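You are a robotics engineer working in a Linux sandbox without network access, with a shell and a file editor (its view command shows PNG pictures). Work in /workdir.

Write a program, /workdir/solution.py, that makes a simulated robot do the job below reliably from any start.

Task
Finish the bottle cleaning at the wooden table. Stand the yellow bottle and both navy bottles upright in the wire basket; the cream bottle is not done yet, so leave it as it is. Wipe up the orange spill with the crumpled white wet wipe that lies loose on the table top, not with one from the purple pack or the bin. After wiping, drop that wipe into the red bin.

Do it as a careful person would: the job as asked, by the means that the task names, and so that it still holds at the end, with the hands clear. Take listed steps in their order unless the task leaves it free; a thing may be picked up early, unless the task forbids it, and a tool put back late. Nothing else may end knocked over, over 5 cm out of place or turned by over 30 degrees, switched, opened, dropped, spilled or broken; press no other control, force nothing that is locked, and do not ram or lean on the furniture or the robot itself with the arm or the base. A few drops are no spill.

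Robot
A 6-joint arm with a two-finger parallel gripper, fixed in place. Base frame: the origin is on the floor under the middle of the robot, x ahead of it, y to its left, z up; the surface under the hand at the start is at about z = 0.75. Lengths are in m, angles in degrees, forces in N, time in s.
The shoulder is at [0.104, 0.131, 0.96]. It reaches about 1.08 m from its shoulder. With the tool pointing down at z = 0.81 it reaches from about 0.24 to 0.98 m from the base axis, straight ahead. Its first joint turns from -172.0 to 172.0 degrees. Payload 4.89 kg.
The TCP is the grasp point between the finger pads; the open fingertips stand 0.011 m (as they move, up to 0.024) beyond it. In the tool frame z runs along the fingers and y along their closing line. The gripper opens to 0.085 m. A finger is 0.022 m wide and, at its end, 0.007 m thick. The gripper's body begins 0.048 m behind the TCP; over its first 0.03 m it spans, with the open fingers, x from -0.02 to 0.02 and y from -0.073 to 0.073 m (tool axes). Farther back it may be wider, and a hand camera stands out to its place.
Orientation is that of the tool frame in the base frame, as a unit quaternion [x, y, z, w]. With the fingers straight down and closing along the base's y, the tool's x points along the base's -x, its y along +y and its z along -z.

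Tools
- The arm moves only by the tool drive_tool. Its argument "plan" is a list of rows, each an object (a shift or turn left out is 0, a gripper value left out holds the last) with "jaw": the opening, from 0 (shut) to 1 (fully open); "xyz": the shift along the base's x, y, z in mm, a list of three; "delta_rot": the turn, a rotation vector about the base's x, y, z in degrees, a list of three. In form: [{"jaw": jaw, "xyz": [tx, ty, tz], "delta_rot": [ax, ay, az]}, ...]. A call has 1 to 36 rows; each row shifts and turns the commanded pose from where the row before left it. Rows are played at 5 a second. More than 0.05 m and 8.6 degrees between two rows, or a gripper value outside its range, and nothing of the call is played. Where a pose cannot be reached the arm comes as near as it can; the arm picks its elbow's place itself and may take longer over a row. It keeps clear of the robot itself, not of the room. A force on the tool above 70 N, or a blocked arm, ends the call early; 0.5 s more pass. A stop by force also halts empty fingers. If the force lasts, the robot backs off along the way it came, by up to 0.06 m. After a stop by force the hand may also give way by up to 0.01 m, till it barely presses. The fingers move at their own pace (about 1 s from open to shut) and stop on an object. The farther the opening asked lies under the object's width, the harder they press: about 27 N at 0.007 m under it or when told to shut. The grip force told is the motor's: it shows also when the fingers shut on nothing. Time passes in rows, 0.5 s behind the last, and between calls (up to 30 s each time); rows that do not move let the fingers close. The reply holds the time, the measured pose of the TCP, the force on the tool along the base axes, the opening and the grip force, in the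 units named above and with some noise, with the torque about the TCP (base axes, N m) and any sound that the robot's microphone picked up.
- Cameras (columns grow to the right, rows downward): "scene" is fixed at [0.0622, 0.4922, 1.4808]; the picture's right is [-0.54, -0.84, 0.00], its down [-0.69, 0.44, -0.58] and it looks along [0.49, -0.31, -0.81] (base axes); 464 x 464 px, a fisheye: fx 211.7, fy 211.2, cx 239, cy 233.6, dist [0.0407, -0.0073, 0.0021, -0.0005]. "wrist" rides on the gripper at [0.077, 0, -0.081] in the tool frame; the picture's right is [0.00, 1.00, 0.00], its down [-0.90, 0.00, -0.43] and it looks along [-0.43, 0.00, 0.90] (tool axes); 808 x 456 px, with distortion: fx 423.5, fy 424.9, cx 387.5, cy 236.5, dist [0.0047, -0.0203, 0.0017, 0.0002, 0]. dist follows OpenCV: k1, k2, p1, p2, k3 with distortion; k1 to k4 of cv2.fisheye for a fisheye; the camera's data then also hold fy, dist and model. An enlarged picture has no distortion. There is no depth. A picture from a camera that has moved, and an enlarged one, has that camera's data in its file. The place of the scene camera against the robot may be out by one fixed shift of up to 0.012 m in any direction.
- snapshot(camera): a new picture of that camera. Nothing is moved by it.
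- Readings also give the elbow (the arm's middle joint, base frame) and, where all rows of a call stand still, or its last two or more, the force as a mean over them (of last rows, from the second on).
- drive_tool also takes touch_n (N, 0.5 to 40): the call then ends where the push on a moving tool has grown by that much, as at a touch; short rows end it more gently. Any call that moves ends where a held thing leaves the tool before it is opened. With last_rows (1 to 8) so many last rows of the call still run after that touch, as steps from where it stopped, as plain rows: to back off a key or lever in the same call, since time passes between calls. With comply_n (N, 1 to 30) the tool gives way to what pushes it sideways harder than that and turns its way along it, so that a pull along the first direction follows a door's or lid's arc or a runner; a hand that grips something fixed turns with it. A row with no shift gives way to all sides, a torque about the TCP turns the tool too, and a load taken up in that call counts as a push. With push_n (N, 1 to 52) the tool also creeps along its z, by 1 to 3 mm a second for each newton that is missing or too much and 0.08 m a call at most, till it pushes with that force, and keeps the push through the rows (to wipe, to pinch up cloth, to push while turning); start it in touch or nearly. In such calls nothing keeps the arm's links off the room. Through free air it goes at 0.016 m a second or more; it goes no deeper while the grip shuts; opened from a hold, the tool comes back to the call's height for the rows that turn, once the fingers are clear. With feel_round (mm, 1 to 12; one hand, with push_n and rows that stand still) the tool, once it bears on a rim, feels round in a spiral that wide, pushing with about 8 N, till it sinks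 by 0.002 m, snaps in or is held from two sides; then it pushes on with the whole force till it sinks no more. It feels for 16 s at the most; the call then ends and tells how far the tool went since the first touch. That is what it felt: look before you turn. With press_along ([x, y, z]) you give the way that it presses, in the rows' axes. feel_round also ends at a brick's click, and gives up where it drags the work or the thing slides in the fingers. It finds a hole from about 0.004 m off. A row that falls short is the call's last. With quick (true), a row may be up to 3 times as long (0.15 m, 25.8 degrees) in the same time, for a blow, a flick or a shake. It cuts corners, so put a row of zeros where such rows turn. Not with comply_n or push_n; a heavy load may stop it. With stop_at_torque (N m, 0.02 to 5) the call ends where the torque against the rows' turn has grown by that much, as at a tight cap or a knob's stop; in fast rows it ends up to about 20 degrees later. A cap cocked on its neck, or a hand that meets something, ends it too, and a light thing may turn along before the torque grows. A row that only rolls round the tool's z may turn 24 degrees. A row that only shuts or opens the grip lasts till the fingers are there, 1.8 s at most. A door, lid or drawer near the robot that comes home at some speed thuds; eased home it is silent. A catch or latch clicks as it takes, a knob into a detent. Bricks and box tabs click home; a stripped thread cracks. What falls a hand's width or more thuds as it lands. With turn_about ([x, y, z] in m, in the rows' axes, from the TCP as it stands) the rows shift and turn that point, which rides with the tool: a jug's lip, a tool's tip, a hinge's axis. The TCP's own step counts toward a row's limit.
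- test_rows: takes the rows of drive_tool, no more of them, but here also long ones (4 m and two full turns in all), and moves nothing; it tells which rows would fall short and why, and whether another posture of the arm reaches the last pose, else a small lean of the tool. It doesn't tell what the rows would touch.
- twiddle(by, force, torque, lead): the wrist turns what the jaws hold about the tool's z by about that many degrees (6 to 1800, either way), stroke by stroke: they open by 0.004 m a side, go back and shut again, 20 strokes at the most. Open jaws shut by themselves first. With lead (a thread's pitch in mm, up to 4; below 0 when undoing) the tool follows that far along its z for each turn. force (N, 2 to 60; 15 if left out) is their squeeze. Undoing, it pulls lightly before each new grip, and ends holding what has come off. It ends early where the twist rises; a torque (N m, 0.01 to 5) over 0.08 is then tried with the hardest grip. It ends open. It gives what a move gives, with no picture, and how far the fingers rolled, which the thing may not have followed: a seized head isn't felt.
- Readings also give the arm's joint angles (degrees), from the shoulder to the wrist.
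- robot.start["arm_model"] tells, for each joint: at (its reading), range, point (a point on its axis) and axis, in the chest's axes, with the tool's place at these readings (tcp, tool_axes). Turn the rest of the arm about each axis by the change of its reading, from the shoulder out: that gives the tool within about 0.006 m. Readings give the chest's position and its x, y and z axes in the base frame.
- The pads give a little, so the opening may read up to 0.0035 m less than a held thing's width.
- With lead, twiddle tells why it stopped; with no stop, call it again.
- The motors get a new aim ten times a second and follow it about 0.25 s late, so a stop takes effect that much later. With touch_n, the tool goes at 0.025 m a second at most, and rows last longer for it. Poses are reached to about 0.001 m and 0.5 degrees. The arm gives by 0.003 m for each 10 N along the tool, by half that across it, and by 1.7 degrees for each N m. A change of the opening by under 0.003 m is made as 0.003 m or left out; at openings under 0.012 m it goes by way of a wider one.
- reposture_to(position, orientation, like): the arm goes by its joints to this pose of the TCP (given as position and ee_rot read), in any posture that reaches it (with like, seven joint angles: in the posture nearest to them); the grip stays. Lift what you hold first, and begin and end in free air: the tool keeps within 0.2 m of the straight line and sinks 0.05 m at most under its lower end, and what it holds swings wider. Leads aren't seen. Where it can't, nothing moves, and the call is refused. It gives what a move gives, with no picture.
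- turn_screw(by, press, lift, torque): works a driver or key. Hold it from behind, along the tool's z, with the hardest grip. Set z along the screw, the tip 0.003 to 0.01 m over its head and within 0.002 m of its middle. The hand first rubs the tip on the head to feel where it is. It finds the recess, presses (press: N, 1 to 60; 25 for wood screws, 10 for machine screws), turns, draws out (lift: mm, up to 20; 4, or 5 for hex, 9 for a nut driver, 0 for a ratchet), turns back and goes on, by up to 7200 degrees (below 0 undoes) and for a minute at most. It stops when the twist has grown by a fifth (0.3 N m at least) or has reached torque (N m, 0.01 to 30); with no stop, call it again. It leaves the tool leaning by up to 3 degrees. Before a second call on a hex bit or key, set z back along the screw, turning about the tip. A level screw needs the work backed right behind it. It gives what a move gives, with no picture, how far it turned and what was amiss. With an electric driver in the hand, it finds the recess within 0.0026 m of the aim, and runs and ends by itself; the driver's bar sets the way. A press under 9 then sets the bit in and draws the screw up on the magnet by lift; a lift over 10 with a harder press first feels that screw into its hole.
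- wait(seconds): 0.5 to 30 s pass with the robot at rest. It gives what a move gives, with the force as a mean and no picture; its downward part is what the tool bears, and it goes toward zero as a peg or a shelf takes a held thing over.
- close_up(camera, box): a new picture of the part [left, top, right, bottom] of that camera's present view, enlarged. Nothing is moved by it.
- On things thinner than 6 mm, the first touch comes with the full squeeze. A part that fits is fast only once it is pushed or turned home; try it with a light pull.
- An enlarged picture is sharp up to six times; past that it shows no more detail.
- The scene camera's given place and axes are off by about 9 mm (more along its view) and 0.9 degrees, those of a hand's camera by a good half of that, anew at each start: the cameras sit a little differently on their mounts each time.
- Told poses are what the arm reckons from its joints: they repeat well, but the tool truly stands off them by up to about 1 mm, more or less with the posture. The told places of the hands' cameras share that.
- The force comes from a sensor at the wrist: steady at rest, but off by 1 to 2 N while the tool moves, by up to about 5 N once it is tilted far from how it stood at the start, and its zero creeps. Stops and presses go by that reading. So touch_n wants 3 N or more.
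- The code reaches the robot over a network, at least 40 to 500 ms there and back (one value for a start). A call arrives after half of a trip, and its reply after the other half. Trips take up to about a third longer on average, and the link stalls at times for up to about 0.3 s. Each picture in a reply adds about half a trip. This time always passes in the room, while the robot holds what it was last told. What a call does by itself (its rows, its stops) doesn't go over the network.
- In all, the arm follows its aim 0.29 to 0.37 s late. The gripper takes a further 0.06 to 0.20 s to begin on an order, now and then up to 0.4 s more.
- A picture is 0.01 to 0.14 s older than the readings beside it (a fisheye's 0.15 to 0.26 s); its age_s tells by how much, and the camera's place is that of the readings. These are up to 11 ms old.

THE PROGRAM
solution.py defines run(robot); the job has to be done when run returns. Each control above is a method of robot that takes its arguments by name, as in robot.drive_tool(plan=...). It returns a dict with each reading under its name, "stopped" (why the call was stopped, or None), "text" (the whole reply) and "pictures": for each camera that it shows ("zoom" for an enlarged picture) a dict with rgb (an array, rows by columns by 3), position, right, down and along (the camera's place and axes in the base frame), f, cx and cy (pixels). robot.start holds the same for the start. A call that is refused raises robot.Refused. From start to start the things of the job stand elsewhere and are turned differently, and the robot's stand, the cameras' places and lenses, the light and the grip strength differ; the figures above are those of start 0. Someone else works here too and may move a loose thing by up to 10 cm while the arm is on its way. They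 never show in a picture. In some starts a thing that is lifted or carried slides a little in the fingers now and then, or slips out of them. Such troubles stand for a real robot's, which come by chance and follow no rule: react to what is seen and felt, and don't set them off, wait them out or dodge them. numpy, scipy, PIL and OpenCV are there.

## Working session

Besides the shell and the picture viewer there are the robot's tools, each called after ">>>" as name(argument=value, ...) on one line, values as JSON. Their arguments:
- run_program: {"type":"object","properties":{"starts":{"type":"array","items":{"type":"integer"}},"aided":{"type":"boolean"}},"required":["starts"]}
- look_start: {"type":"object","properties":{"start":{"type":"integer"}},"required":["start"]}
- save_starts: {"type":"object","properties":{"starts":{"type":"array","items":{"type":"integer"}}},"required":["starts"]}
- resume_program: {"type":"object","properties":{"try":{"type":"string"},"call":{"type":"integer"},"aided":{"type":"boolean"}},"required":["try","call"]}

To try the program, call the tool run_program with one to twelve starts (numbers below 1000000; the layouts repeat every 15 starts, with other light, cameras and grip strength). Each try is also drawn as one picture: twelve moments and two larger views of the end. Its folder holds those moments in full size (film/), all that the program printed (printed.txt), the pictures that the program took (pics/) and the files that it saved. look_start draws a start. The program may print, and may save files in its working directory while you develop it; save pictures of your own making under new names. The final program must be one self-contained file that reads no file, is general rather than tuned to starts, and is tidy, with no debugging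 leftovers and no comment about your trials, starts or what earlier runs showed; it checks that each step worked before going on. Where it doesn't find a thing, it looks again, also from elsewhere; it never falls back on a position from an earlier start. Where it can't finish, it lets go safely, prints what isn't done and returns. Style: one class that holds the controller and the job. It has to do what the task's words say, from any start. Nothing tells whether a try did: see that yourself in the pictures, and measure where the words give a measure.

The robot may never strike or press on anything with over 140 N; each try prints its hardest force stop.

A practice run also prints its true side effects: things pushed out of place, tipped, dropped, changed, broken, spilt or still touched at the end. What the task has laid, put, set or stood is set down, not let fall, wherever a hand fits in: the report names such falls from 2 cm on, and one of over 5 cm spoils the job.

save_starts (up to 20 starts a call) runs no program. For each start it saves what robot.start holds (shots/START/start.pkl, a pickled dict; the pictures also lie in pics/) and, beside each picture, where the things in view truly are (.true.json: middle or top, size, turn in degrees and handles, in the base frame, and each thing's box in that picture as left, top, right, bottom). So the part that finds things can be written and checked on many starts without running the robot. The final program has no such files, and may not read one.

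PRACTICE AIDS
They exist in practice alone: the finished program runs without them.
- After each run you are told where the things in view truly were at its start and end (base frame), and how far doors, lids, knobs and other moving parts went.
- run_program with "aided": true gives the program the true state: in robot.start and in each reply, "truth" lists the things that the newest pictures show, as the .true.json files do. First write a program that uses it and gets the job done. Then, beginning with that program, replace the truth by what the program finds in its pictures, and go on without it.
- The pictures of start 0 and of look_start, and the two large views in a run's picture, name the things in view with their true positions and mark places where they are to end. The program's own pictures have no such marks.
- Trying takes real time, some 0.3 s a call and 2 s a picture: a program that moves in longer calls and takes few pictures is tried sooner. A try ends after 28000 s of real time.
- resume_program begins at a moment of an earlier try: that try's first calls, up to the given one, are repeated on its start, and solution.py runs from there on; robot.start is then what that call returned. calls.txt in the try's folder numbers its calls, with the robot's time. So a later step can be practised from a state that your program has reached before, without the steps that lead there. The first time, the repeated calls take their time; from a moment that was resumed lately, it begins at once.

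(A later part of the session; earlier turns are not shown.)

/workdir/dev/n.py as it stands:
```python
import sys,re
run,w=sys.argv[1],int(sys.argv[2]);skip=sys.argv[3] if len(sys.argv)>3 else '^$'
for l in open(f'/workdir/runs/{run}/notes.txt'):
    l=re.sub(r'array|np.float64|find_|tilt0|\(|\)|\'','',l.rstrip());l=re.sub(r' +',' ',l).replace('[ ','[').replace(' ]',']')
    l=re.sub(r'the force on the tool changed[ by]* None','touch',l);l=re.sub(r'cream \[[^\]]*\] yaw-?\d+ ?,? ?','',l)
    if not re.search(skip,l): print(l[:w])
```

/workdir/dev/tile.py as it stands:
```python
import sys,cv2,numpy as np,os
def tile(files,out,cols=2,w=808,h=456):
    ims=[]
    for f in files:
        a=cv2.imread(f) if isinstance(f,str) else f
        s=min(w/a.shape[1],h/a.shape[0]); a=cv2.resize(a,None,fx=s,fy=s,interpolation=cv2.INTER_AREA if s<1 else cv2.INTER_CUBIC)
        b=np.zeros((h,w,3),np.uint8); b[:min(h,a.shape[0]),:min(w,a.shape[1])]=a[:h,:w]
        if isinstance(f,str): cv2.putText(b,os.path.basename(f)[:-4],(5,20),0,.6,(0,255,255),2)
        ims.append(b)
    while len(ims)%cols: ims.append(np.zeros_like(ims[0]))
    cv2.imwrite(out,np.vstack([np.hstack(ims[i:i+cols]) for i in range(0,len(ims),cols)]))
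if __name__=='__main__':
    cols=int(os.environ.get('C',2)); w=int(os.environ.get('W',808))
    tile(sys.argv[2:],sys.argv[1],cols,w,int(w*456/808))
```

>>> run_program(starts=[60,61,62,63,64], aided=false)

```text
start 60: the program ran to its end; ended at 359 s after 159 calls; force stops 0; side effects: none; picture: runs/019_start60/film.png
truly, at the start (base frame, m): yellow bottle middle [1.016, 0.233, 0.827], turned 52.0 degrees; basket top [0.388, -0.102, 0.755], turned -95.0 degrees; navy bottle middle [0.925, -0.002, 0.834], turned -139.0 degrees; navy bottle middle [0.992, -0.188, 0.834], turned -61.0 degrees; wet wipe middle [0.679, -0.036, 0.759], its own corners [[0.69, -0.017, 0.756], [0.725, 0.006, 0.753], [0.63, -0.083, 0.772], [0.638, -0.095, 0.75]], 27% lying open; red bin middle [0.399, 0.3, 0.871], turned 169.0 degrees; stained wipe middle [0.389, 0.26, 0.981], its own corners [[0.373, 0.27, 0.976], [0.324, 0.297, 0.98], [0.439, 0.205, 0.992], [0.454, 0.239, 0.96]], 30% lying open; dried wipe wad middle [0.419, 0.242, 0.951], turned -69.0 degrees; dried wipe wad middle [0.412, 0.242, 0.908], turned -147.0 degrees; dried wipe wad middle [0.457, 0.321, 0.951], turned 80.0 degrees; stained wipe middle [0.419, 0.34, 0.981], its own corners [[0.433, 0.33, 0.974], [0.484, 0.308, 0.977], [0.361, 0.392, 0.988], [0.347, 0.349, 0.972]], 31% lying open; dried wipe wad middle [0.344, 0.28, 0.952], turned 152.0 degrees; dried wipe wad middle [0.456, 0.314, 0.907], turned -110.0 degrees
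truly, at the end (base frame, m): yellow bottle middle [0.434, -0.075, 0.832], turned 105.0 degrees; basket top [0.388, -0.102, 0.755], turned -95.0 degrees; navy bottle middle [0.372, -0.018, 0.839], turned -167.0 degrees; navy bottle middle [0.4, -0.187, 0.839], turned -32.0 degrees; red bin middle [0.399, 0.3, 0.871], turned 169.0 degrees; navy bottle lid middle [0.372, -0.017, 0.927], turned to -0.0 degrees (shut 0.0, open 150.0); yellow bottle lid middle [0.434, -0.075, 0.912], turned to -0.0 degrees (shut 0.0, open 150.0); navy bottle lid middle [0.399, -0.187, 0.927], turned to -0.0 degrees (shut 0.0, open 150.0); wire basket middle [0.388, -0.102, 0.825], turned -95.0 degrees; stained wipe middle [0.387, 0.26, 0.981], its own corners [[0.371, 0.269, 0.976], [0.323, 0.295, 0.979], [0.439, 0.205, 0.992], [0.454, 0.24, 0.96]], 30% lying open; dried wipe wad middle [0.418, 0.242, 0.951], turned -67.0 degrees; dried wipe wad middle [0.342, 0.279, 0.951], turned 153.0 degrees; dried wipe wad middle [0.412, 0.242, 0.908], turned -146.0 degrees; dried wipe wad middle [0.343, 0.287, 0.908], turned -26.0 degrees; stained wipe middle [0.416, 0.339, 0.981], its own corners [[0.433, 0.33, 0.974], [0.484, 0.31, 0.978], [0.354, 0.385, 0.99], [0.344, 0.344, 0.967]], 30% lying open; dried wipe wad middle [0.457, 0.321, 0.951], turned 81.0 degrees
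truly, parts that move: navy bottle lid turns from 0 (shut) to 150 (open) degrees: -0 at the start, -0 to -0 on the way, -0 at the end; cream bottle lid turns from 0 (shut) to 150 (open) degrees: -0 at the start, -0 to -0 on the way, -0 at the end; navy bottle lid turns from 0 (shut) to 150 (open) degrees: -0 at the start, -0 to -0 on the way, -0 at the end; navy bottle lid turns from 0 (shut) to 150 (open) degrees: -0 at the start, -0 to -0 on the way, -0 at the end; yellow bottle lid turns from 0 (shut) to 150 (open) degrees: -0 at the start, -0 to -0 on the way, -0 at the end; navy bottle lid turns from 0 (shut) to 150 (open) degrees: -0 at the start, -0 to -0 on the way, -0 at the end; navy bottle lid turns from 0 (shut) to 150 (open) degrees: -0 at the start, -0 to -0 on the way, -0 at the end; navy bottle lid turns from 0 (shut) to 150 (open) degrees: -0 at the start, -0 to -0 on the way, -0 at the end
The job is done.

start 61: the program ran to its end; ended at 340 s after 129 calls; force stops 0; side effects: none; picture: runs/019_start61/film.png
truly, at the start (base frame, m): yellow bottle middle [0.626, 0.002, 0.827], turned 98.0 degrees; basket top [0.37, -0.177, 0.755], turned 111.0 degrees; navy bottle middle [0.744, -0.189, 0.834], turned 84.0 degrees; navy bottle middle [0.94, -0.322, 0.834], turned 9.0 degrees; wet wipe middle [0.679, -0.286, 0.759], its own corners [[0.69, -0.267, 0.756], [0.725, -0.244, 0.753], [0.63, -0.333, 0.772], [0.638, -0.345, 0.75]], 27% lying open; red bin middle [0.443, 0.193, 0.871], turned 171.0 degrees; stained wipe middle [0.458, 0.234, 0.981], its own corners [[0.475, 0.225, 0.974], [0.527, 0.208, 0.978], [0.394, 0.278, 0.99], [0.386, 0.237, 0.967]], 31% lying open; stained wipe middle [0.435, 0.153, 0.981],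 its own corners [[0.418, 0.161, 0.976], [0.369, 0.186, 0.98], [0.488, 0.1, 0.992], [0.501, 0.135, 0.96]], 31% lying open; dried wipe wad middle [0.42, 0.248, 0.951], turned 173.0 degrees; dried wipe wad middle [0.389, 0.171, 0.952], turned 155.0 degrees; dried wipe wad middle [0.499, 0.217, 0.951], turned 84.0 degrees; dried wipe wad middle [0.466, 0.136, 0.951], turned -66.0 degrees; dried wipe wad middle [0.432, 0.248, 0.908], turned -152.0 degrees; dried wipe wad middle [0.389, 0.178, 0.908], turned -24.0 degrees; dried wipe wad middle [0.499, 0.211, 0.907], turned -106.0 degrees; dried wipe wad middle [0.459, 0.135, 0.907], turned -144.0 degrees
truly, at the end (base frame, m): yellow bottle middle [0.378, -0.117, 0.832], turned 92.0 degrees; basket top [0.37, -0.177, 0.755], turned 112.0 degrees; navy bottle middle [0.38, -0.263, 0.839], turned 44.0 degrees; navy bottle middle [0.311, -0.14, 0.839], turned -64.0 degrees; red bin middle [0.443, 0.193, 0.871], turned 171.0 degrees; navy bottle lid middle [0.31, -0.141, 0.927], turned to -0.0 degrees (shut 0.0, open 150.0); yellow bottle lid middle [0.378, -0.117, 0.912], turned to -0.0 degrees (shut 0.0, open 150.0); navy bottle lid middle [0.381, -0.263, 0.927], turned to -0.0 degrees (shut 0.0, open 150.0); wire basket middle [0.37, -0.177, 0.825], turned 112.0 degrees; stained wipe middle [0.457, 0.236, 0.981], its own corners [[0.474, 0.227, 0.973], [0.526, 0.209, 0.978], [0.393, 0.28, 0.989], [0.385, 0.238, 0.967]], 31% lying open; dried wipe wad middle [0.419, 0.249, 0.951], turned 174.0 degrees
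truly, parts that move: yellow bottle lid turns from 0 (shut) to 150 (open) degrees: -0 at the start, -0 to 0.3 on the way, -0 at the end; navy bottle lid turns from 0 (shut) to 150 (open) degrees: -0 at the start, -0 to -0 on the way, -0 at the end; cream bottle lid turns from 0 (shut) to 150 (open) degrees: -0 at the start, -0 to -0 on the way, -0 at the end; navy bottle lid turns from 0 (shut) to 150 (open) degrees: -0 at the start, -0 to -0 on the way, -0 at the end; navy bottle lid turns from 0 (shut) to 150 (open) degrees: -0 at the start, -0 to -0 on the way, -0 at the end; navy bottle lid turns from 0 (shut) to 150 (open) degrees: 0 at the start, 0 to 0 on the way, 0 at the end; navy bottle lid turns from 0 (shut) to 150 (open) degrees: 0 at the start, 0 to 0 on the way, 0 at the end; navy bottle lid turns from 0 (shut) to 150 (open) degrees: 0 at the start, 0 to 0 on the way, 0 at the end
The job is done.

start 62: the program ran to its end; ended at 1111 s after 526 calls; force stops 0; side effects: yellow bottle tipped; picture: runs/019_start62/film.png
truly, at the start (base frame, m): yellow bottle middle [1.049, 0.251, 0.827], turned -93.0 degrees; basket top [0.397, 0.002, 0.755], turned -86.0 degrees; navy bottle middle [1.039, 0.029, 0.834], turned 119.0 degrees; navy bottle middle [0.967, -0.148, 0.834], turned 126.0 degrees; wet wipe middle [0.729, 0.014, 0.759], its own corners [[0.74, 0.033, 0.756], [0.775, 0.056, 0.753], [0.68, -0.033, 0.772], [0.688, -0.045, 0.75]], 27% lying open; red bin middle [0.388, 0.395, 0.871], turned -174.0 degrees; stained wipe middle [0.39, 0.354, 0.981], its own corners [[0.372, 0.359, 0.976], [0.318, 0.37, 0.98], [0.454, 0.315, 0.992], [0.459, 0.353, 0.96]], 31% lying open; dried wipe wad middle [0.424, 0.346,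 0.951], turned -52.0 degrees; dried wipe wad middle [0.341, 0.36, 0.952], turned 169.0 degrees; dried wipe wad middle [0.418, 0.343, 0.907], turned -130.0 degrees
truly, at the end (base frame, m): yellow bottle middle [0.566, 0.341, 0.768], turned -85.0 degrees; basket top [0.397, 0.002, 0.755], turned -86.0 degrees; navy bottle middle [0.412, 0.097, 0.839], turned 172.0 degrees; navy bottle middle [0.425, -0.078, 0.839], turned 170.0 degrees; red bin middle [0.388, 0.395, 0.871], turned -174.0 degrees; stained wipe middle [0.406, 0.36, 0.977], its own corners [[0.385, 0.357, 0.972], [0.331, 0.35, 0.981], [0.483, 0.355, 0.984], [0.467, 0.381, 0.945]], 28% lying open; dried wipe wad middle [0.436, 0.358, 0.948], turned -41.0 degrees; dried wipe wad middle [0.347, 0.347, 0.95], turned 172.0 degrees; stained wipe middle [0.392, 0.438, 0.981], its own corners [[0.411, 0.434, 0.973], [0.465, 0.43, 0.978], [0.319, 0.464, 0.99], [0.322, 0.422, 0.967]], 30% lying open; dried wipe wad middle [0.436, 0.433, 0.951], turned 98.0 degrees; dried wipe wad middle [0.421, 0.346, 0.908], turned -119.0 degrees; navy bottle lid middle [0.412, 0.097, 0.927], turned to -0.0 degrees (shut 0.0, open 150.0); dried wipe wad middle [0.351, 0.442, 0.951], turned -171.0 degrees; dried wipe wad middle [0.344, 0.358, 0.907], turned -7.0 degrees; dried wipe wad middle [0.438, 0.426, 0.907], turned -91.0 degrees; dried wipe wad middle [0.406, 0.342, 0.864], turned -85.0 degrees
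truly, parts that move: cream bottle lid turns from 0 (shut) to 150 (open) degrees: -0 at the start, -0 to -0 on the way, -0 at the end; navy bottle lid turns from 0 (shut) to 150 (open) degrees: -0 at the start, -0 to -0 on the way, -0 at the end; navy bottle lid turns from 0 (shut) to 150 (open) degrees: -0 at the start, -0 to -0 on the way, -0 at the end; yellow bottle lid turns from 0 (shut) to 150 (open) degrees: -0 at the start, -0 to -0 on the way, -0 at the end; navy bottle lid turns from 0 (shut) to 150 (open) degrees: -0 at the start, -0 to -0 on the way, -0 at the end; navy bottle lid turns from 0 (shut) to 150 (open) degrees: -0 at the start, -0 to -0 on the way, -0 at the end; navy bottle lid turns from 0 (shut) to 150 (open) degrees: 0 at the start, 0 to 0 on the way, 0 at the end; navy bottle lid turns from 0 (shut) to 150 (open) degrees: 0 at the start, 0 to 0 on the way, 0 at the end
Trouble: what the hand held has slipped out.
Trouble: what the hand held has slipped out.
Trouble: the hand met something on its way to a bottle.
Trouble: the views of a yellow bottle disagree.
Trouble: a yellow bottle is not where it was.
Trouble: a yellow bottle is not where it was.
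Trouble: the views of a yellow bottle disagree.
Trouble: a yellow bottle is not where it was.
Trouble: the views of a yellow bottle disagree.
Trouble: the views of a yellow bottle disagree.
Not done: standing the bottles in the basket.

start 63: the program ran to its end; ended at 308 s after 129 calls; force stops 0; side effects: none; picture: runs/019_start63/film.png
truly, at the start (base frame, m): yellow bottle middle [0.802, 0.17, 0.827], turned 129.0 degrees; basket top [0.432, -0.413, 0.755], turned -99.0 degrees; navy bottle middle [0.924, -0.191, 0.834], turned -26.0 degrees; navy bottle middle [0.911, -0.269, 0.834], turned 145.0 degrees; wet wipe middle [0.778, -0.236, 0.759], its own corners [[0.79, -0.217, 0.756], [0.825, -0.195, 0.753], [0.73, -0.283, 0.772], [0.738, -0.295, 0.75]], 27% lying open; red bin middle [0.487, 0.248, 0.871], turned 91.0 degrees; stained wipe middle [0.446, 0.249, 0.981], its own corners [[0.452, 0.267, 0.976], [0.468, 0.32, 0.98], [0.402, 0.188, 0.992], [0.439, 0.181, 0.96]], 30% lying open; dried wipe wad middle [0.435, 0.216, 0.951], turned -147.0 degrees; dried wipe wad middle [0.456, 0.298, 0.952], turned 75.0 degrees; stained wipe middle [0.531, 0.237, 0.981], its own corners [[0.524, 0.221, 0.973], [0.512, 0.167, 0.977], [0.57, 0.304, 0.989], [0.524, 0.309, 0.972]], 31% lying open; dried wipe wad middle [0.52, 0.196, 0.951], turned 2.0 degrees; dried wipe wad middle [0.433, 0.222, 0.907], turned 135.0 degrees; dried wipe wad middle [0.54, 0.279, 0.952], turned 92.0 degrees; dried wipe wad middle [0.464, 0.298, 0.908], turned -104.0 degrees; dried wipe wad middle [0.513, 0.195, 0.908], turned 172.0 degrees; dried wipe wad middle [0.435, 0.232, 0.864], turned 176.0 degrees
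truly, at the end (base frame, m): yellow bottle middle [0.421, -0.328, 0.832], turned 151.0 degrees; basket top [0.432, -0.413, 0.755], turned -99.0 degrees; navy bottle middle [0.439, -0.502, 0.839], turned -22.0 degrees; navy bottle middle [0.377, -0.466, 0.839], turned 67.0 degrees; red bin middle [0.487, 0.248, 0.871], turned 91.0 degrees; yellow bottle lid middle [0.422, -0.328, 0.912], turned to -0.0 degrees (shut 0.0, open 150.0); navy bottle lid middle [0.377, -0.466, 0.927], turned to -0.0 degrees (shut 0.0, open 150.0); navy bottle lid middle [0.439, -0.502, 0.927], turned to -0.0 degrees (shut 0.0, open 150.0); wire basket middle [0.432, -0.413, 0.825], turned -99.0 degrees
truly, parts that move: yellow bottle lid turns from 0 (shut) to 150 (open) degrees: -0 at the start, -0 to -0 on the way, -0 at the end; navy bottle lid turns from 0 (shut) to 150 (open) degrees: -0 at the start, -0 to -0 on the way, -0 at the end; navy bottle lid turns from 0 (shut) to 150 (open) degrees: -0 at the start, -0 to -0 on the way, -0 at the end; cream bottle lid turns from 0 (shut) to 150 (open) degrees: -0 at the start, -0 to -0 on the way, -0 at the end; navy bottle lid turns from 0 (shut) to 150 (open) degrees: -0 at the start, -0 to 0.1 on the way, 0 at the end; navy bottle lid turns from 0 (shut) to 150 (open) degrees: -0 at the start, -0 to -0 on the way, -0 at the end; navy bottle lid turns from 0 (shut) to 150 (open) degrees: -0 at the start, -0 to -0 on the way, -0 at the end; navy bottle lid turns from 0 (shut) to 150 (open) degrees: -0 at the start, -0 to -0 on the way, -0 at the end
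The job is done.

start 64: the program ran to its end; ended at 378 s after 155 calls; force stops 0; side effects: none; picture: runs/019_start64/film.png
truly, at the start (base frame, m): yellow bottle middle [1.006, 0.125, 0.827], turned 50.0 degrees; basket top [0.359, -0.377, 0.755], turned 180.0 degrees; navy bottle middle [0.955, -0.146, 0.834], turned 43.0 degrees; navy bottle middle [1.015, -0.335, 0.834], turned -141.0 degrees; wet wipe middle [0.678, -0.286, 0.759], its own corners [[0.69, -0.267, 0.756], [0.725, -0.245, 0.753], [0.63, -0.333, 0.772], [0.638, -0.345, 0.75]], 27% lying open; red bin middle [0.431, 0.211, 0.871], turned 56.0 degrees; stained wipe middle [0.461, 0.18, 0.981], its own corners [[0.446, 0.168, 0.974], [0.408, 0.129, 0.978], [0.529, 0.219, 0.99], [0.495, 0.244, 0.967]], 31% lying open; stained wipe middle [0.398, 0.236, 0.981], its own corners [[0.413, 0.247, 0.976], [0.457, 0.281, 0.98], [0.328, 0.211, 0.992], [0.353, 0.183, 0.96]], 31% lying open; dried wipe wad middle [0.428, 0.15, 0.951], turned -32.0 degrees; dried wipe wad middle [0.49, 0.208, 0.951], turned 57.0 degrees; dried wipe wad middle [0.37, 0.215, 0.951], turned 179.0 degrees; dried wipe wad middle [0.434, 0.27, 0.952], turned 40.0 degrees; dried wipe wad middle [0.423, 0.153, 0.907], turned 138.0 degrees; dried wipe wad middle [0.486, 0.197, 0.908], turned 93.0 degrees; dried wipe wad middle [0.372, 0.221, 0.908], turned 100.0 degrees; dried wipe wad middle [0.441, 0.265, 0.908], turned -139.0 degrees
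truly, at the end (base frame, m): yellow bottle middle [0.3, -0.398, 0.832], turned 46.0 degrees; basket top [0.359, -0.377, 0.755], turned 180.0 degrees; navy bottle middle [0.413, -0.333, 0.839], turned 23.0 degrees; navy bottle middle [0.431, -0.422, 0.839], turned -62.0 degrees; red bin middle [0.431, 0.211, 0.871], turned 56.0 degrees; navy bottle lid middle [0.413, -0.333, 0.927], turned to -0.0 degrees (shut 0.0, open 150.0); yellow bottle lid middle [0.3, -0.399, 0.912], turned to -0.0 degrees (shut 0.0, open 150.0); navy bottle lid middle [0.431, -0.423, 0.927], turned to -0.0 degrees (shut 0.0, open 150.0); wire basket middle [0.359, -0.377, 0.825], turned 180.0 degrees
truly, parts that move: cream bottle lid turns from 0 (shut) to 150 (open) degrees: -0 at the start, -0 to -0 on the way, -0 at the end; navy bottle lid turns from 0 (shut) to 150 (open) degrees: -0 at the start, -0 to -0 on the way, -0 at the end; navy bottle lid turns from 0 (shut) to 150 (open) degrees: -0 at the start, -0 to -0 on the way, -0 at the end; yellow bottle lid turns from 0 (shut) to 150 (open) degrees: -0 at the start, -0 to 0.1 on the way, -0 at the end; navy bottle lid turns from 0 (shut) to 150 (open) degrees: -0 at the start, -0 to -0 on the way, -0 at the end; navy bottle lid turns from 0 (shut) to 150 (open) degrees: -0 at the start, -0 to -0 on the way, -0 at the end; navy bottle lid turns from 0 (shut) to 150 (open) degrees: -0 at the start, -0 to -0 on the way, -0 at the end; navy bottle lid turns from 0 (shut) to 150 (open) degrees: -0 at the start, -0 to 0.1 on the way, -0 at the end
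Trouble: a navy bottle is not where it was.
The job is done.
```

```bash
cd /workdir; python3 dev/n.py runs/019_start62 230; grep -h sameness runs/019_start6*/notes.txt | tr '\n' ' '
```

```text
sameness 0.78 sameness 0.77 sameness 0.78 sameness 0.68 sameness 0.68 sameness 0.73 sameness 0.77 sameness 0.78 sameness 0.74 sameness 0.84 sameness 0.79 sameness 0.64 sameness 0.63 sameness 0.62 sameness 0.78 sameness 0.76 sameness 0.71 sameness 0.74 sameness 0.69 sameness 0.75 sameness 0.79 sameness 0.91 Traceback (most recent call last):
  File "/workdir/dev/n.py", line 3, in <module>
    for l in open(f'/workdir/runs/{run}/notes.txt'):
             ~~~~^^^^^^^^^^^^^^^^^^^^^^^^^^^^^^^^^^
FileNotFoundError: [Errno 2] No such file or directory: '/workdir/runs/runs/019_start62/notes.txt'
```

View /workdir/runs/019_start62/film.png

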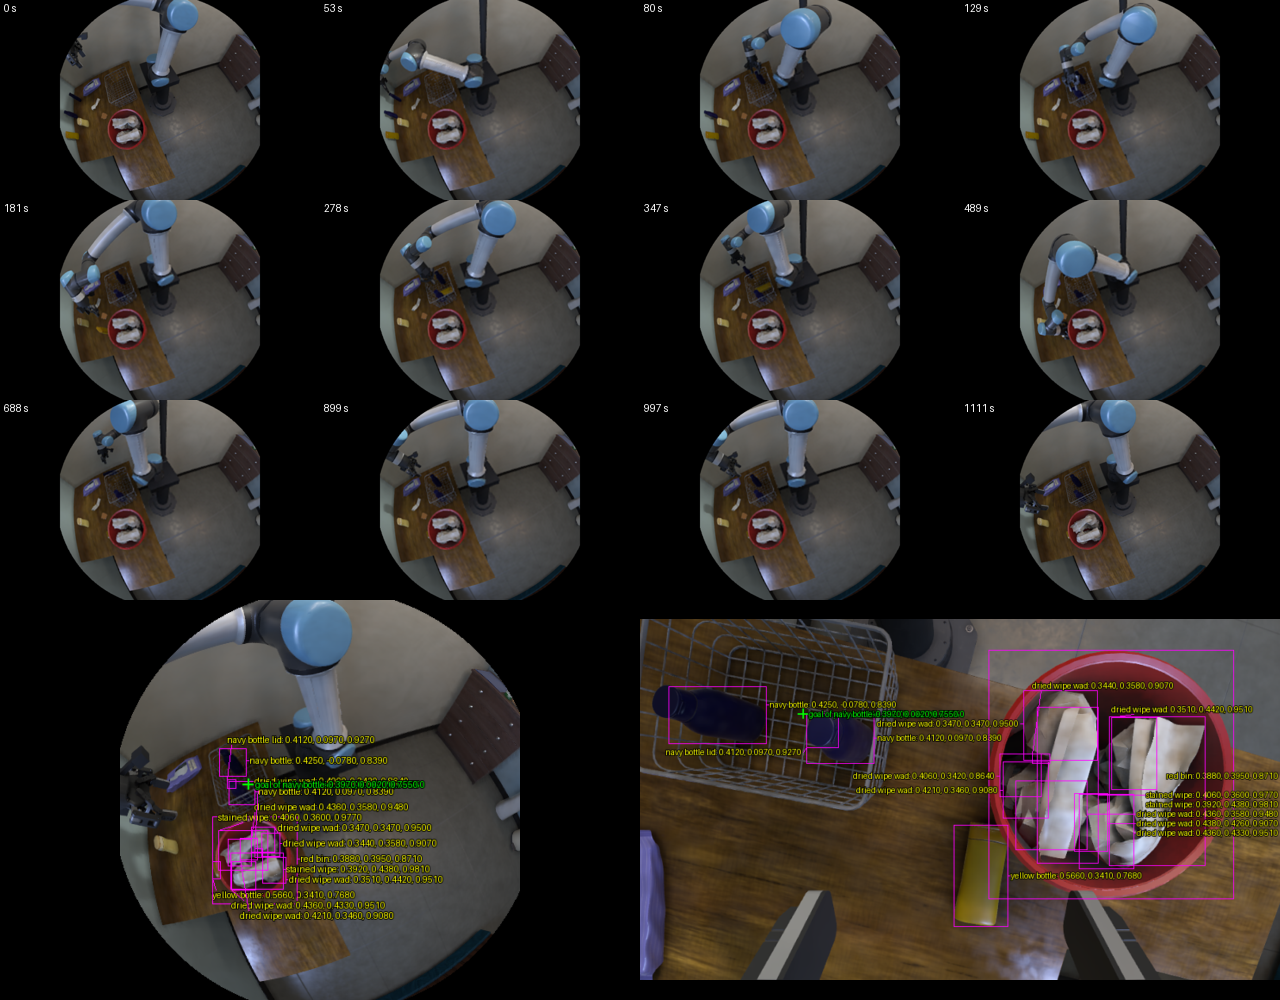

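```bash
cd /workdir; python3 dev/n.py 019_start62 260; cat dev/rp.py | head -80
```

```text
[13 20s] things True, 6, [navy [1.04 0.03 0.836] yaw122 , navy [0.967 -0.146 0.836] yaw-47 , yellow [1.048 0.253 0.83] yaw89 , ], [0.395, 0.005, 94.125], [0.383, 0.41], [0.724, 0.013, 0.762], [0.65 , 0.164, 0.75]
 measure navy [0.967 -0.146 0.836] yaw-45 0.94
[17 44s] choose_grasp [0.966, -0.146, 0.915, -145. , -20.], 0.035, -0.0229, True
 measure navy [0.967 -0.146 0.836] yaw-46 0.93
[25 62s] pick_bottle [0.966, -0.147, 0.95 , -146.002, -19.748], 0.0355
[30 74s] take_view held, navy [0.379 -0.081 1.03] yaw-20 , lean -19.7, rim, 0.0, None
call 32 t 78.8 row 9: touch [0.3795, -0.0814, 0.9499] [-0.1, 1.6, 0.7]
sameness 0.78
[38 85s] set_down [0.38 , -0.081, 0.982, -120.209, -19.659], navy [0.379 -0.08 0.836] yaw-20 
 measure navy [1.038 0.031 0.836] yaw-61 0.96
[43 93s] choose_grasp [1.036, 0.03 , 0.915, -160.833, -40.], 0.035, -0.0209, True
 measure navy [1.037 0.031 0.836] yaw-58 0.96
[52 115s] pick_bottle [1.035, 0.03 , 0.95 , -158.017, -40.023], 0.038
[56 126s] take_view held, navy [0.411 0.091 1.031] yaw-5 , lean -40.0, rim, 0.0, None
call 58 t 132.7 row 16: touch [0.4099, 0.0877, 0.9304] [-0.4, 1.7, 0.4]
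sameness 0.74
[64 139s] set_down [0.409, 0.088, 0.981, -105.12 , -39.967], navy [0.411 0.09 0.836] yaw-5 
 measure yellow [1.048 0.253 0.83] yaw88 0.99
[69 147s] choose_grasp [1.049, 0.253, 0.886, -1.667, 40.], 0.064, -0.0, False
 measure yellow [1.049 0.252 0.83] yaw90 0.99
[76 162s] pick_bottle [1.05 , 0.252, 0.921, 0.039, 40.133], 0.0644
call 78 t 172.2 row 22: touch [0.6208, 0.3207, 0.8864] [0.0, 2.2, 2.0]
sameness 0.84
[84 179s] set_down [0.621, 0.321, 0.976, 44.861, 39.942], yellow [0.62 0.32 0.83] yaw135 
 measure yellow [0.619 0.32 0.83] yaw128 0.99
[90 186s] choose_grasp [0.618, 0.321, 0.891, 128.333, -10.], 0.029, -0.024, True
 measure yellow [0.619 0.32 0.83] yaw-52 0.99
[99 205s] pick_bottle [0.619, 0.321, 0.926, 128.436, -9.851], 0.0308
call 102 t 215.5 row 12: the held thing left the tool; t thud [0.3911, 0.0211, 1.0857] [0.4, -1.3, -0.6]
PRINT Trouble: what the hand held has slipped out.
[122 248s] things True, 9, [navy [0.38 -0.09 0.836] yaw-27 , navy [0.414 0.105 0.836] yaw7 , yellow [0.389 0.039 0.769] yaw97 tilt91], [0.397, 0.004, 93.938], [0.387, 0.41], [0.71 , 0.022, 0.762], [0.65 , 0.164, 0.75]
 measure yellow [0.397 0.038 0.774] yaw-84 tilt87 0.93
[126 267s] way_out yellow [0.397 0.038 0.774] yaw-84 tilt87, [-0. , -0.05, 0.]
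call 131 t 284.5 row 21: touch [0.3959, 0.0547, 0.8155] [-0.7, -0.1, 1.0]
[133 292s] drag [0.395, 0.006, 0.985, 119.826, 20.11],
 measure yellow [0.406 -0.014 0.773] yaw96 tilt95 0.83
[139 303s] way_out yellow [0.406 -0.014 0.773] yaw96 tilt95, None
 measure navy [0.38 -0.088 0.836] yaw-23 0.9
[143 309s] choose_grasp [0.38 , -0.088, 0.916, -103.333, 0.], 0.035, -0.0249, True
 measure navy [0.379 -0.09 0.836] yaw-27 0.9
[151 329s] pick_bottle [0.379, -0.09 , 1.134, -106.833, -0.113], 0.0395
call 154 t 340.2 row 24: touch [0.4995, -0.2409, 0.91] [-0.1, 0.3, 0.3]
sameness 0.79
[160 347s] set_down [0.499, -0.241, 0.98 , -104.793, -0.042], navy [0.5 -0.24 0.836] yaw-25 
 measure yellow [0.398 -0.016 0.775] yaw-85 tilt87 0.94
[165 354s] choose_grasp [0.377, -0.018, 0.779, 4.722, -20.], 0.064, -0.0028, False
 measure yellow [0.39 -0.016 0.771] yaw96 tilt90 0.95
[173 371s] pick_bottle [0.369, -0.017, 0.991, 5.242, -20.189], 0.064
call 177 t 385.3 row 23: touch [0.6003, 0.32, 0.775] [-0.1, -0.9, 0.0]
sameness 0.64
[183 393s] set_down [0.6 , 0.32 , 0.976, 0.039, -19.697], yellow [0.621 0.32 0.771] yaw90 tilt90
 measure navy [0.5 -0.239 0.836] yaw-23 0.93
[188 401s] choose_grasp [0.5 , -0.239, 0.916, -113.333, 0.], 0.035, -0.025, True
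 measure navy [0.5 -0.239 0.836] yaw-23 0.94
[195 416s] pick_bottle [0.5 , -0.239, 0.95 , -113.256, 0.128], 0.0372
call 196 t 417.7 row 7: the held thing left the tool; th None [0.4627, -0.2184, 1.0527] [0.1, -0.6, -0.1]
PRINT Trouble: what the hand held has slipped out.
[215 450s] things True, 9, [navy [0.413 0.101 0.836] yaw-7 , navy [0.506 -0.291 0.772] yaw73 tilt92, yellow [0.615 0.312 0.773] yaw-90 tilt92], [0.397, 0.004, 93.938], [0.386, 0.409], [0.71 , 0.022, 0.762], [0.65 , 0.164, 0.75]
 measure yellow [0.617 0.322 0.769] yaw-90 tilt91 0.87
[219 466s] choose_grasp [0.596, 0.322, 0.778, -0.146, -10.], 0.064, -0.0139, False
 measure yellow [0.619 0.321 0.769] yaw-91 tilt91 0.89
[226 481s] pick_bottle [0.599, 0.321, 0.812, -1.142, -9.869], 0.064
call 228 t 487.5 row 22: touch [0.5996, 0.3204, 0.7778] [0.1, -1.1, -1.1]
sameness 0.63
[234 495s] set_down [0.6 , 0.321, 0.973, -0.045, -11.251], yellow [0.62 0.32 0.771] yaw-90 tilt90
 measure yellow [0.617 0.321 0.769] yaw-90 tilt91 0.88
[239 501s] choose_grasp [0.597, 0.321, 0.778, 0.052, -10.], 0.064, -0.0139, False
 measure yellow [0.619 0.321 0.769] yaw-91 tilt91 0.9
[246 515s] pick_bottle [0.598, 0.322, 0.812, -1.276, -9.871], 0.064
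call 248 t 521.8 row 22: touch [0.5993, 0.3203, 0.7784] [-0.4, -1.0, -0.6]
sameness 0.62
[254 529s] set_down [0.6 , 0.32 , 0.974, 0.091, -11.364], yellow [0.62 0.32 0.771] yaw-89 tilt90
 measure yellow [0.618 0.322 0.769] yaw-90 tilt92 0.88
[259 535s] choose_grasp [0.598, 0.322, 0.778, -0.302, -10.], 0.064, -0.0138, False
 measure yellow [0.62 0.322 0.769] yaw-90 tilt92 0.9
call 264 t 545.4 row 11: touch [0.6035, 0.3221, 0.7969] [-0.6, -1.1, 0.4]
PRINT Trouble: the hand met something on its way to a bottle.
[284 579s] things True, 9, [navy [0.413 0.102 0.836] yaw-7 , navy [0.505 -0.291 0.772] yaw73 tilt91, yellow [0.546 0.303 0.803] yaw-45 tilt75], [0.397, 0.004, 93.938], [0.387, 0.411], [0.71 , 0.022, 0.762], [0.65 , 0.164, 0.75]
 measure yellow [0.539 0.305 0.802] yaw-55 tilt72 0.0
PRINT Trouble: the views of a yellow bottle disagree.
[308 630s] things True, 9, [navy [0.414 0.102 0.836] yaw-5 , navy [0.506 -0.291 0.772] yaw73 tilt92, yellow [0.549 0.301 0.807] yaw-38 tilt71], [0.397, 0.004, 93.938], [0.387, 0.409], [0.71 , 0.022, 0.762], [0.65 , 0.164, 0.75]
PRINT Trouble: a yellow bottle is not where it was.
[329 673s] things True, 9, [navy [0.413 0.102 0.836] yaw-7 , navy [0.506 -0.291 0.772] yaw-107 tilt91, yellow [0.558 0.314 0.788] yaw-75 tilt87], [0.397, 0.004, 93.938], [0.387, 0.41], [0.71 , 0.022, 0.762], [0.65 , 0.164, 0.75]
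 measure navy [0.506 -0.293 0.771] yaw-107 tilt91 0.95
[333 690s] choose_grasp [0.472, -0.282, 0.779, -196.529, 10.], 0.061, 0.0025, False
 measure navy [0.506 -0.293 0.771] yaw-107 tilt90 0.92
[341 708s] pick_bottle [0.471, -0.282, 0.814, -196.609, 10.186], 0.0593
call 347 t 733.9 row 22: touch [0.466, -0.2747, 0.8005] [1.8, -7.5, -1.0]
sameness 0.78
[353 742s] set_down [0.466, -0.274, 1.004, 44.905, -79.498], navy [0.46 -0.281 0.836] yaw132 
 measure navy [0.459 -0.28 0.836] yaw-49 0.92
[359 752s] choose_grasp [0.459, -0.28 , 0.916, -139.167, 0.], 0.035, -0.025, True
 measure navy [0.458 -0.281 0.836] yaw-51 0.92
[366 766s] pick_bottle [0.459, -0.28 , 0.95 , -140.592, 0.362], 0.0372
[369 772s] take_view held, navy [0.425 -0.077 1.03] yaw-15 , lean 0.4, rim, 0.0, None
call 371 t 778.6 row 17: touch [0.4249, -0.0779, 0.928] [0.1, 0.7, 0.9]
sameness 0.76
[377 785s] set_down [0.424, -0.077, 0.981, -105.205, 0.161], navy [0.425 -0.078 0.836] yaw-15 
PRINT Trouble: a yellow bottle is not where it was.
[399 820s] things True, 9, [navy [0.414 0.102 0.836] yaw-5 , navy [0.426 -0.078 0.836] yaw-13 , yellow [0.549 0.304 0.802] yaw-48 tilt76], [0.397, 0.004, 93.938], [0.387, 0.41], [0.71 , 0.022, 0.762], [0.65 , 0.164, 0.75]
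 measure yellow [0.54 0.304 0.8] yaw-56 tilt75 0.0
PRINT Trouble: the views of a yellow bottle disagree.
[423 869s] things True, 9, [navy [0.414 0.102 0.836] yaw-5 , navy [0.426 -0.078 0.836] yaw-15 , yellow [0.549 0.3 0.809] yaw-36 tilt69], [0.397, 0.004, 93.938], [0.387, 0.411], [0.71 , 0.022, 0.762], [0.65 , 0.164, 0.75]
PRINT Trouble: a yellow bottle is not where it was.
[444 910s] things True, 9, [navy [0.413 0.102 0.836] yaw-5 , navy [0.426 -0.078 0.836] yaw-14 , yellow [0.548 0.302 0.807] yaw-38 tilt72], [0.397, 0.005, 93.938], [0.386, 0.41], [0.71 , 0.022, 0.762], [0.65 , 0.164, 0.75]
 measure yellow [0.539 0.305 0.801] yaw-55 tilt74 0.0
PRINT Trouble: the views of a yellow bottle disagree.
[468 961s] things True, 9, [navy [0.413 0.102 0.836] yaw-5 , navy [0.426 -0.078 0.836] yaw-12 , yellow [0.549 0.302 0.806] yaw-41 tilt72], [0.397, 0.004, 93.938], [0.386, 0.409], [0.71 , 0.022, 0.762], [0.65 , 0.164, 0.75]
 measure yellow [0.537 0.302 0.803] yaw-50 tilt73 0.0
PRINT Trouble: the views of a yellow bottle disagree.
[492 1009s] things True, 9, [navy [0.414 0.102 0.836] yaw-7 , navy [0.426 -0.078 0.836] yaw-13 , yellow [0.549 0.302 0.804] yaw-44 tilt74], [0.397, 0.004, 94.125], [0.387, 0.411], [0.71 , 0.022, 0.762], [0.65 , 0.164, 0.75]
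call 503 t 1042.4 row 19: touch [0.7101, 0.022, 0.7673] [0.4, 0.1, 0.8]
[506 1048s] take_wipe [0.709, 0.022, 0.869, 43.07 , 0.236], 0.0015
call 509 t 1059.4 row 19: touch [0.6111, 0.1951, 0.7783] [0.1, 0.1, 1.1]
[513 1082s] scrub [0.685, 0.125, 1.033, 104.953, 0.119], 0.0015
residue None
hollow [0.386, 0.389, 0.992], 170
changed_area 50.6
[526 1110s] bin_wipe []
PRINT Not done: standing the bottles in the basket.
"""replay helpers: log(run) -> list of (name, kwargs, reply); views(run, mount); Replay robot"""
import sys; sys.path.insert(0,'/workdir/dev')
import pickle,glob,time,os
from main import *
import main
from tile import tile
np.set_printoptions(precision=3,suppress=True,linewidth=170)
def rundir(run):
    return sorted(glob.glob(f'/workdir/runs/*{run}' if 'start' in str(run) else f'/workdir/runs/*_start{run}'))[-1]
def log(run):
    L=pickle.load(open(rundir(run)+'/log.pkl','rb'))
    for n,k,o in L:
        if isinstance(o,dict):
            for p in o['pictures'].values(): p['rgb']=cv2.imdecode(p['rgb'],1)
    return L
def pose_of(r):
    a=Rotation.from_matrix(Rotation.from_quat(r['ee_rot']).as_matrix()@np.diag([-1.,1,-1])).as_euler('ZYX',degrees=True)
    return np.r_[r['position'],a[0],-a[1]]
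def views(L,mount='auto'):
    V={};last=None;cast=colour_cast(L[0][2]['pictures']['wrist']) if L[0][2]['pictures'] else 0
    for i,(n,k,o) in enumerate(L):
        if not isinstance(o,dict): continue
        if 'position' in o: last=o
        if i and 'wrist' in o['pictures']:
            v=make_view(o['pictures']['wrist'],pose_of(last),last['opening'],cast,None);v.rgb=o['pictures']['wrist']['rgb'];v.truth=o.get('truth',[]);v.call=i;V[i]=v
    if isinstance(mount,str): mount=calibrate_mount(list(V.values())[:4])
    return {i:with_mount(v,mount) for i,v in V.items()}
def bgr(v,label=True):
    a=v.rgb[...,::-1].copy()
    if label: cv2.putText(a,str(v.call),(5,30),0,1,(0,255,255),2)
    return a
def outline(im,v,rings,colour=(0,255,0)):
    m=silhouette(v,rings).astype(np.uint8)
    cv2.drawContours(im,cv2.findContours(m,cv2.RETR_LIST,cv2.CHAIN_APPROX_NONE)[0],-1,colour,1);return im
class Replay:
    replay=True
    class Refused(Exception): pass
    def __init__(s,L): s.L=L;s.i=0;s.start=L[0][2]
    def __getattr__(s,name):
        def call(**kw):
            s.i+=1
            if s.i>=len(s.L) or s.L[s.i][0]!=name: raise EOFError(f'replay left the log at {s.i}')
            return s.L[s.i][2]
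        return call
if __name__=='__main__':
    L=log(sys.argv[1]);V=views(L,None);ids=[int(a) for a in sys.argv[2:]] or list(V)
    if len(ids)==2 and ids[1]<0: ids=[i for i in V if ids[0]<=i<=-ids[1]]
    ids=[i for i in ids if i in V]
    c=2 if len(ids)<=4 else 3 if len(ids)<=9 else 4 if len(ids)<=20 else 6
    w=min(808,1800//c);tile([bgr(V[i]) for i in ids],'/workdir/dev/a.png',c,w,int(w*456/808));print(ids)
def from_pics(run):
    import json
    V=[]
    for f in sorted(glob.glob(rundir(run)+'/pics/*wrist.png'))[1:]:
        p=json.load(open(f[:-4]+'.json'));p['rgb']=cv2.imread(f)[...,::-1].copy()
        y=np.array(p['right']);z=0.903*np.array(p['along'])-0.43*np.array(p['down']);t=bearing(y)-90;l=np.degrees(np.arctan2(z@heading(t),-z[2]))
        pose=np.r_[np.array(p['position'])-tool_axes([0,0,0,t,l])@CAMERA,t,l]
        v=make_view(p,pose,.085,0,None);v.rgb=p['rgb'];v.call=int(os.path.basename(f)[:3]);V.append(v)
    return V
def some(run,lo,hi):
    """views of the first survey and of calls lo..hi"""
    L=pickle.load(open(rundir(run)+'/log.pkl','rb'));out=[]
    for i,(n,k,o) in enumerate(L[:max(hi,14)+1]):
        if isinstance(o,dict):
            keep=i<=14 or lo<=i
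            o={**o,'pictures':{q:{**p,'rgb':cv2.imdecode(p['rgb'],1)} for q,p in o['pictures'].items()} if keep else {}}
        out.append((n,k,o))
    V=views(out);return out,[v for i,v in V.items() if i<=14][:6],[v for i,v in V.items() if lo<=i]
```

```bash
cd /workdir; python3 dev/rp.py 019_start62 254 -292
```

```text
[255, 257, 259, 262, 268, 270, 272, 274, 276, 278, 280, 282, 284, 286, 289, 292]
```

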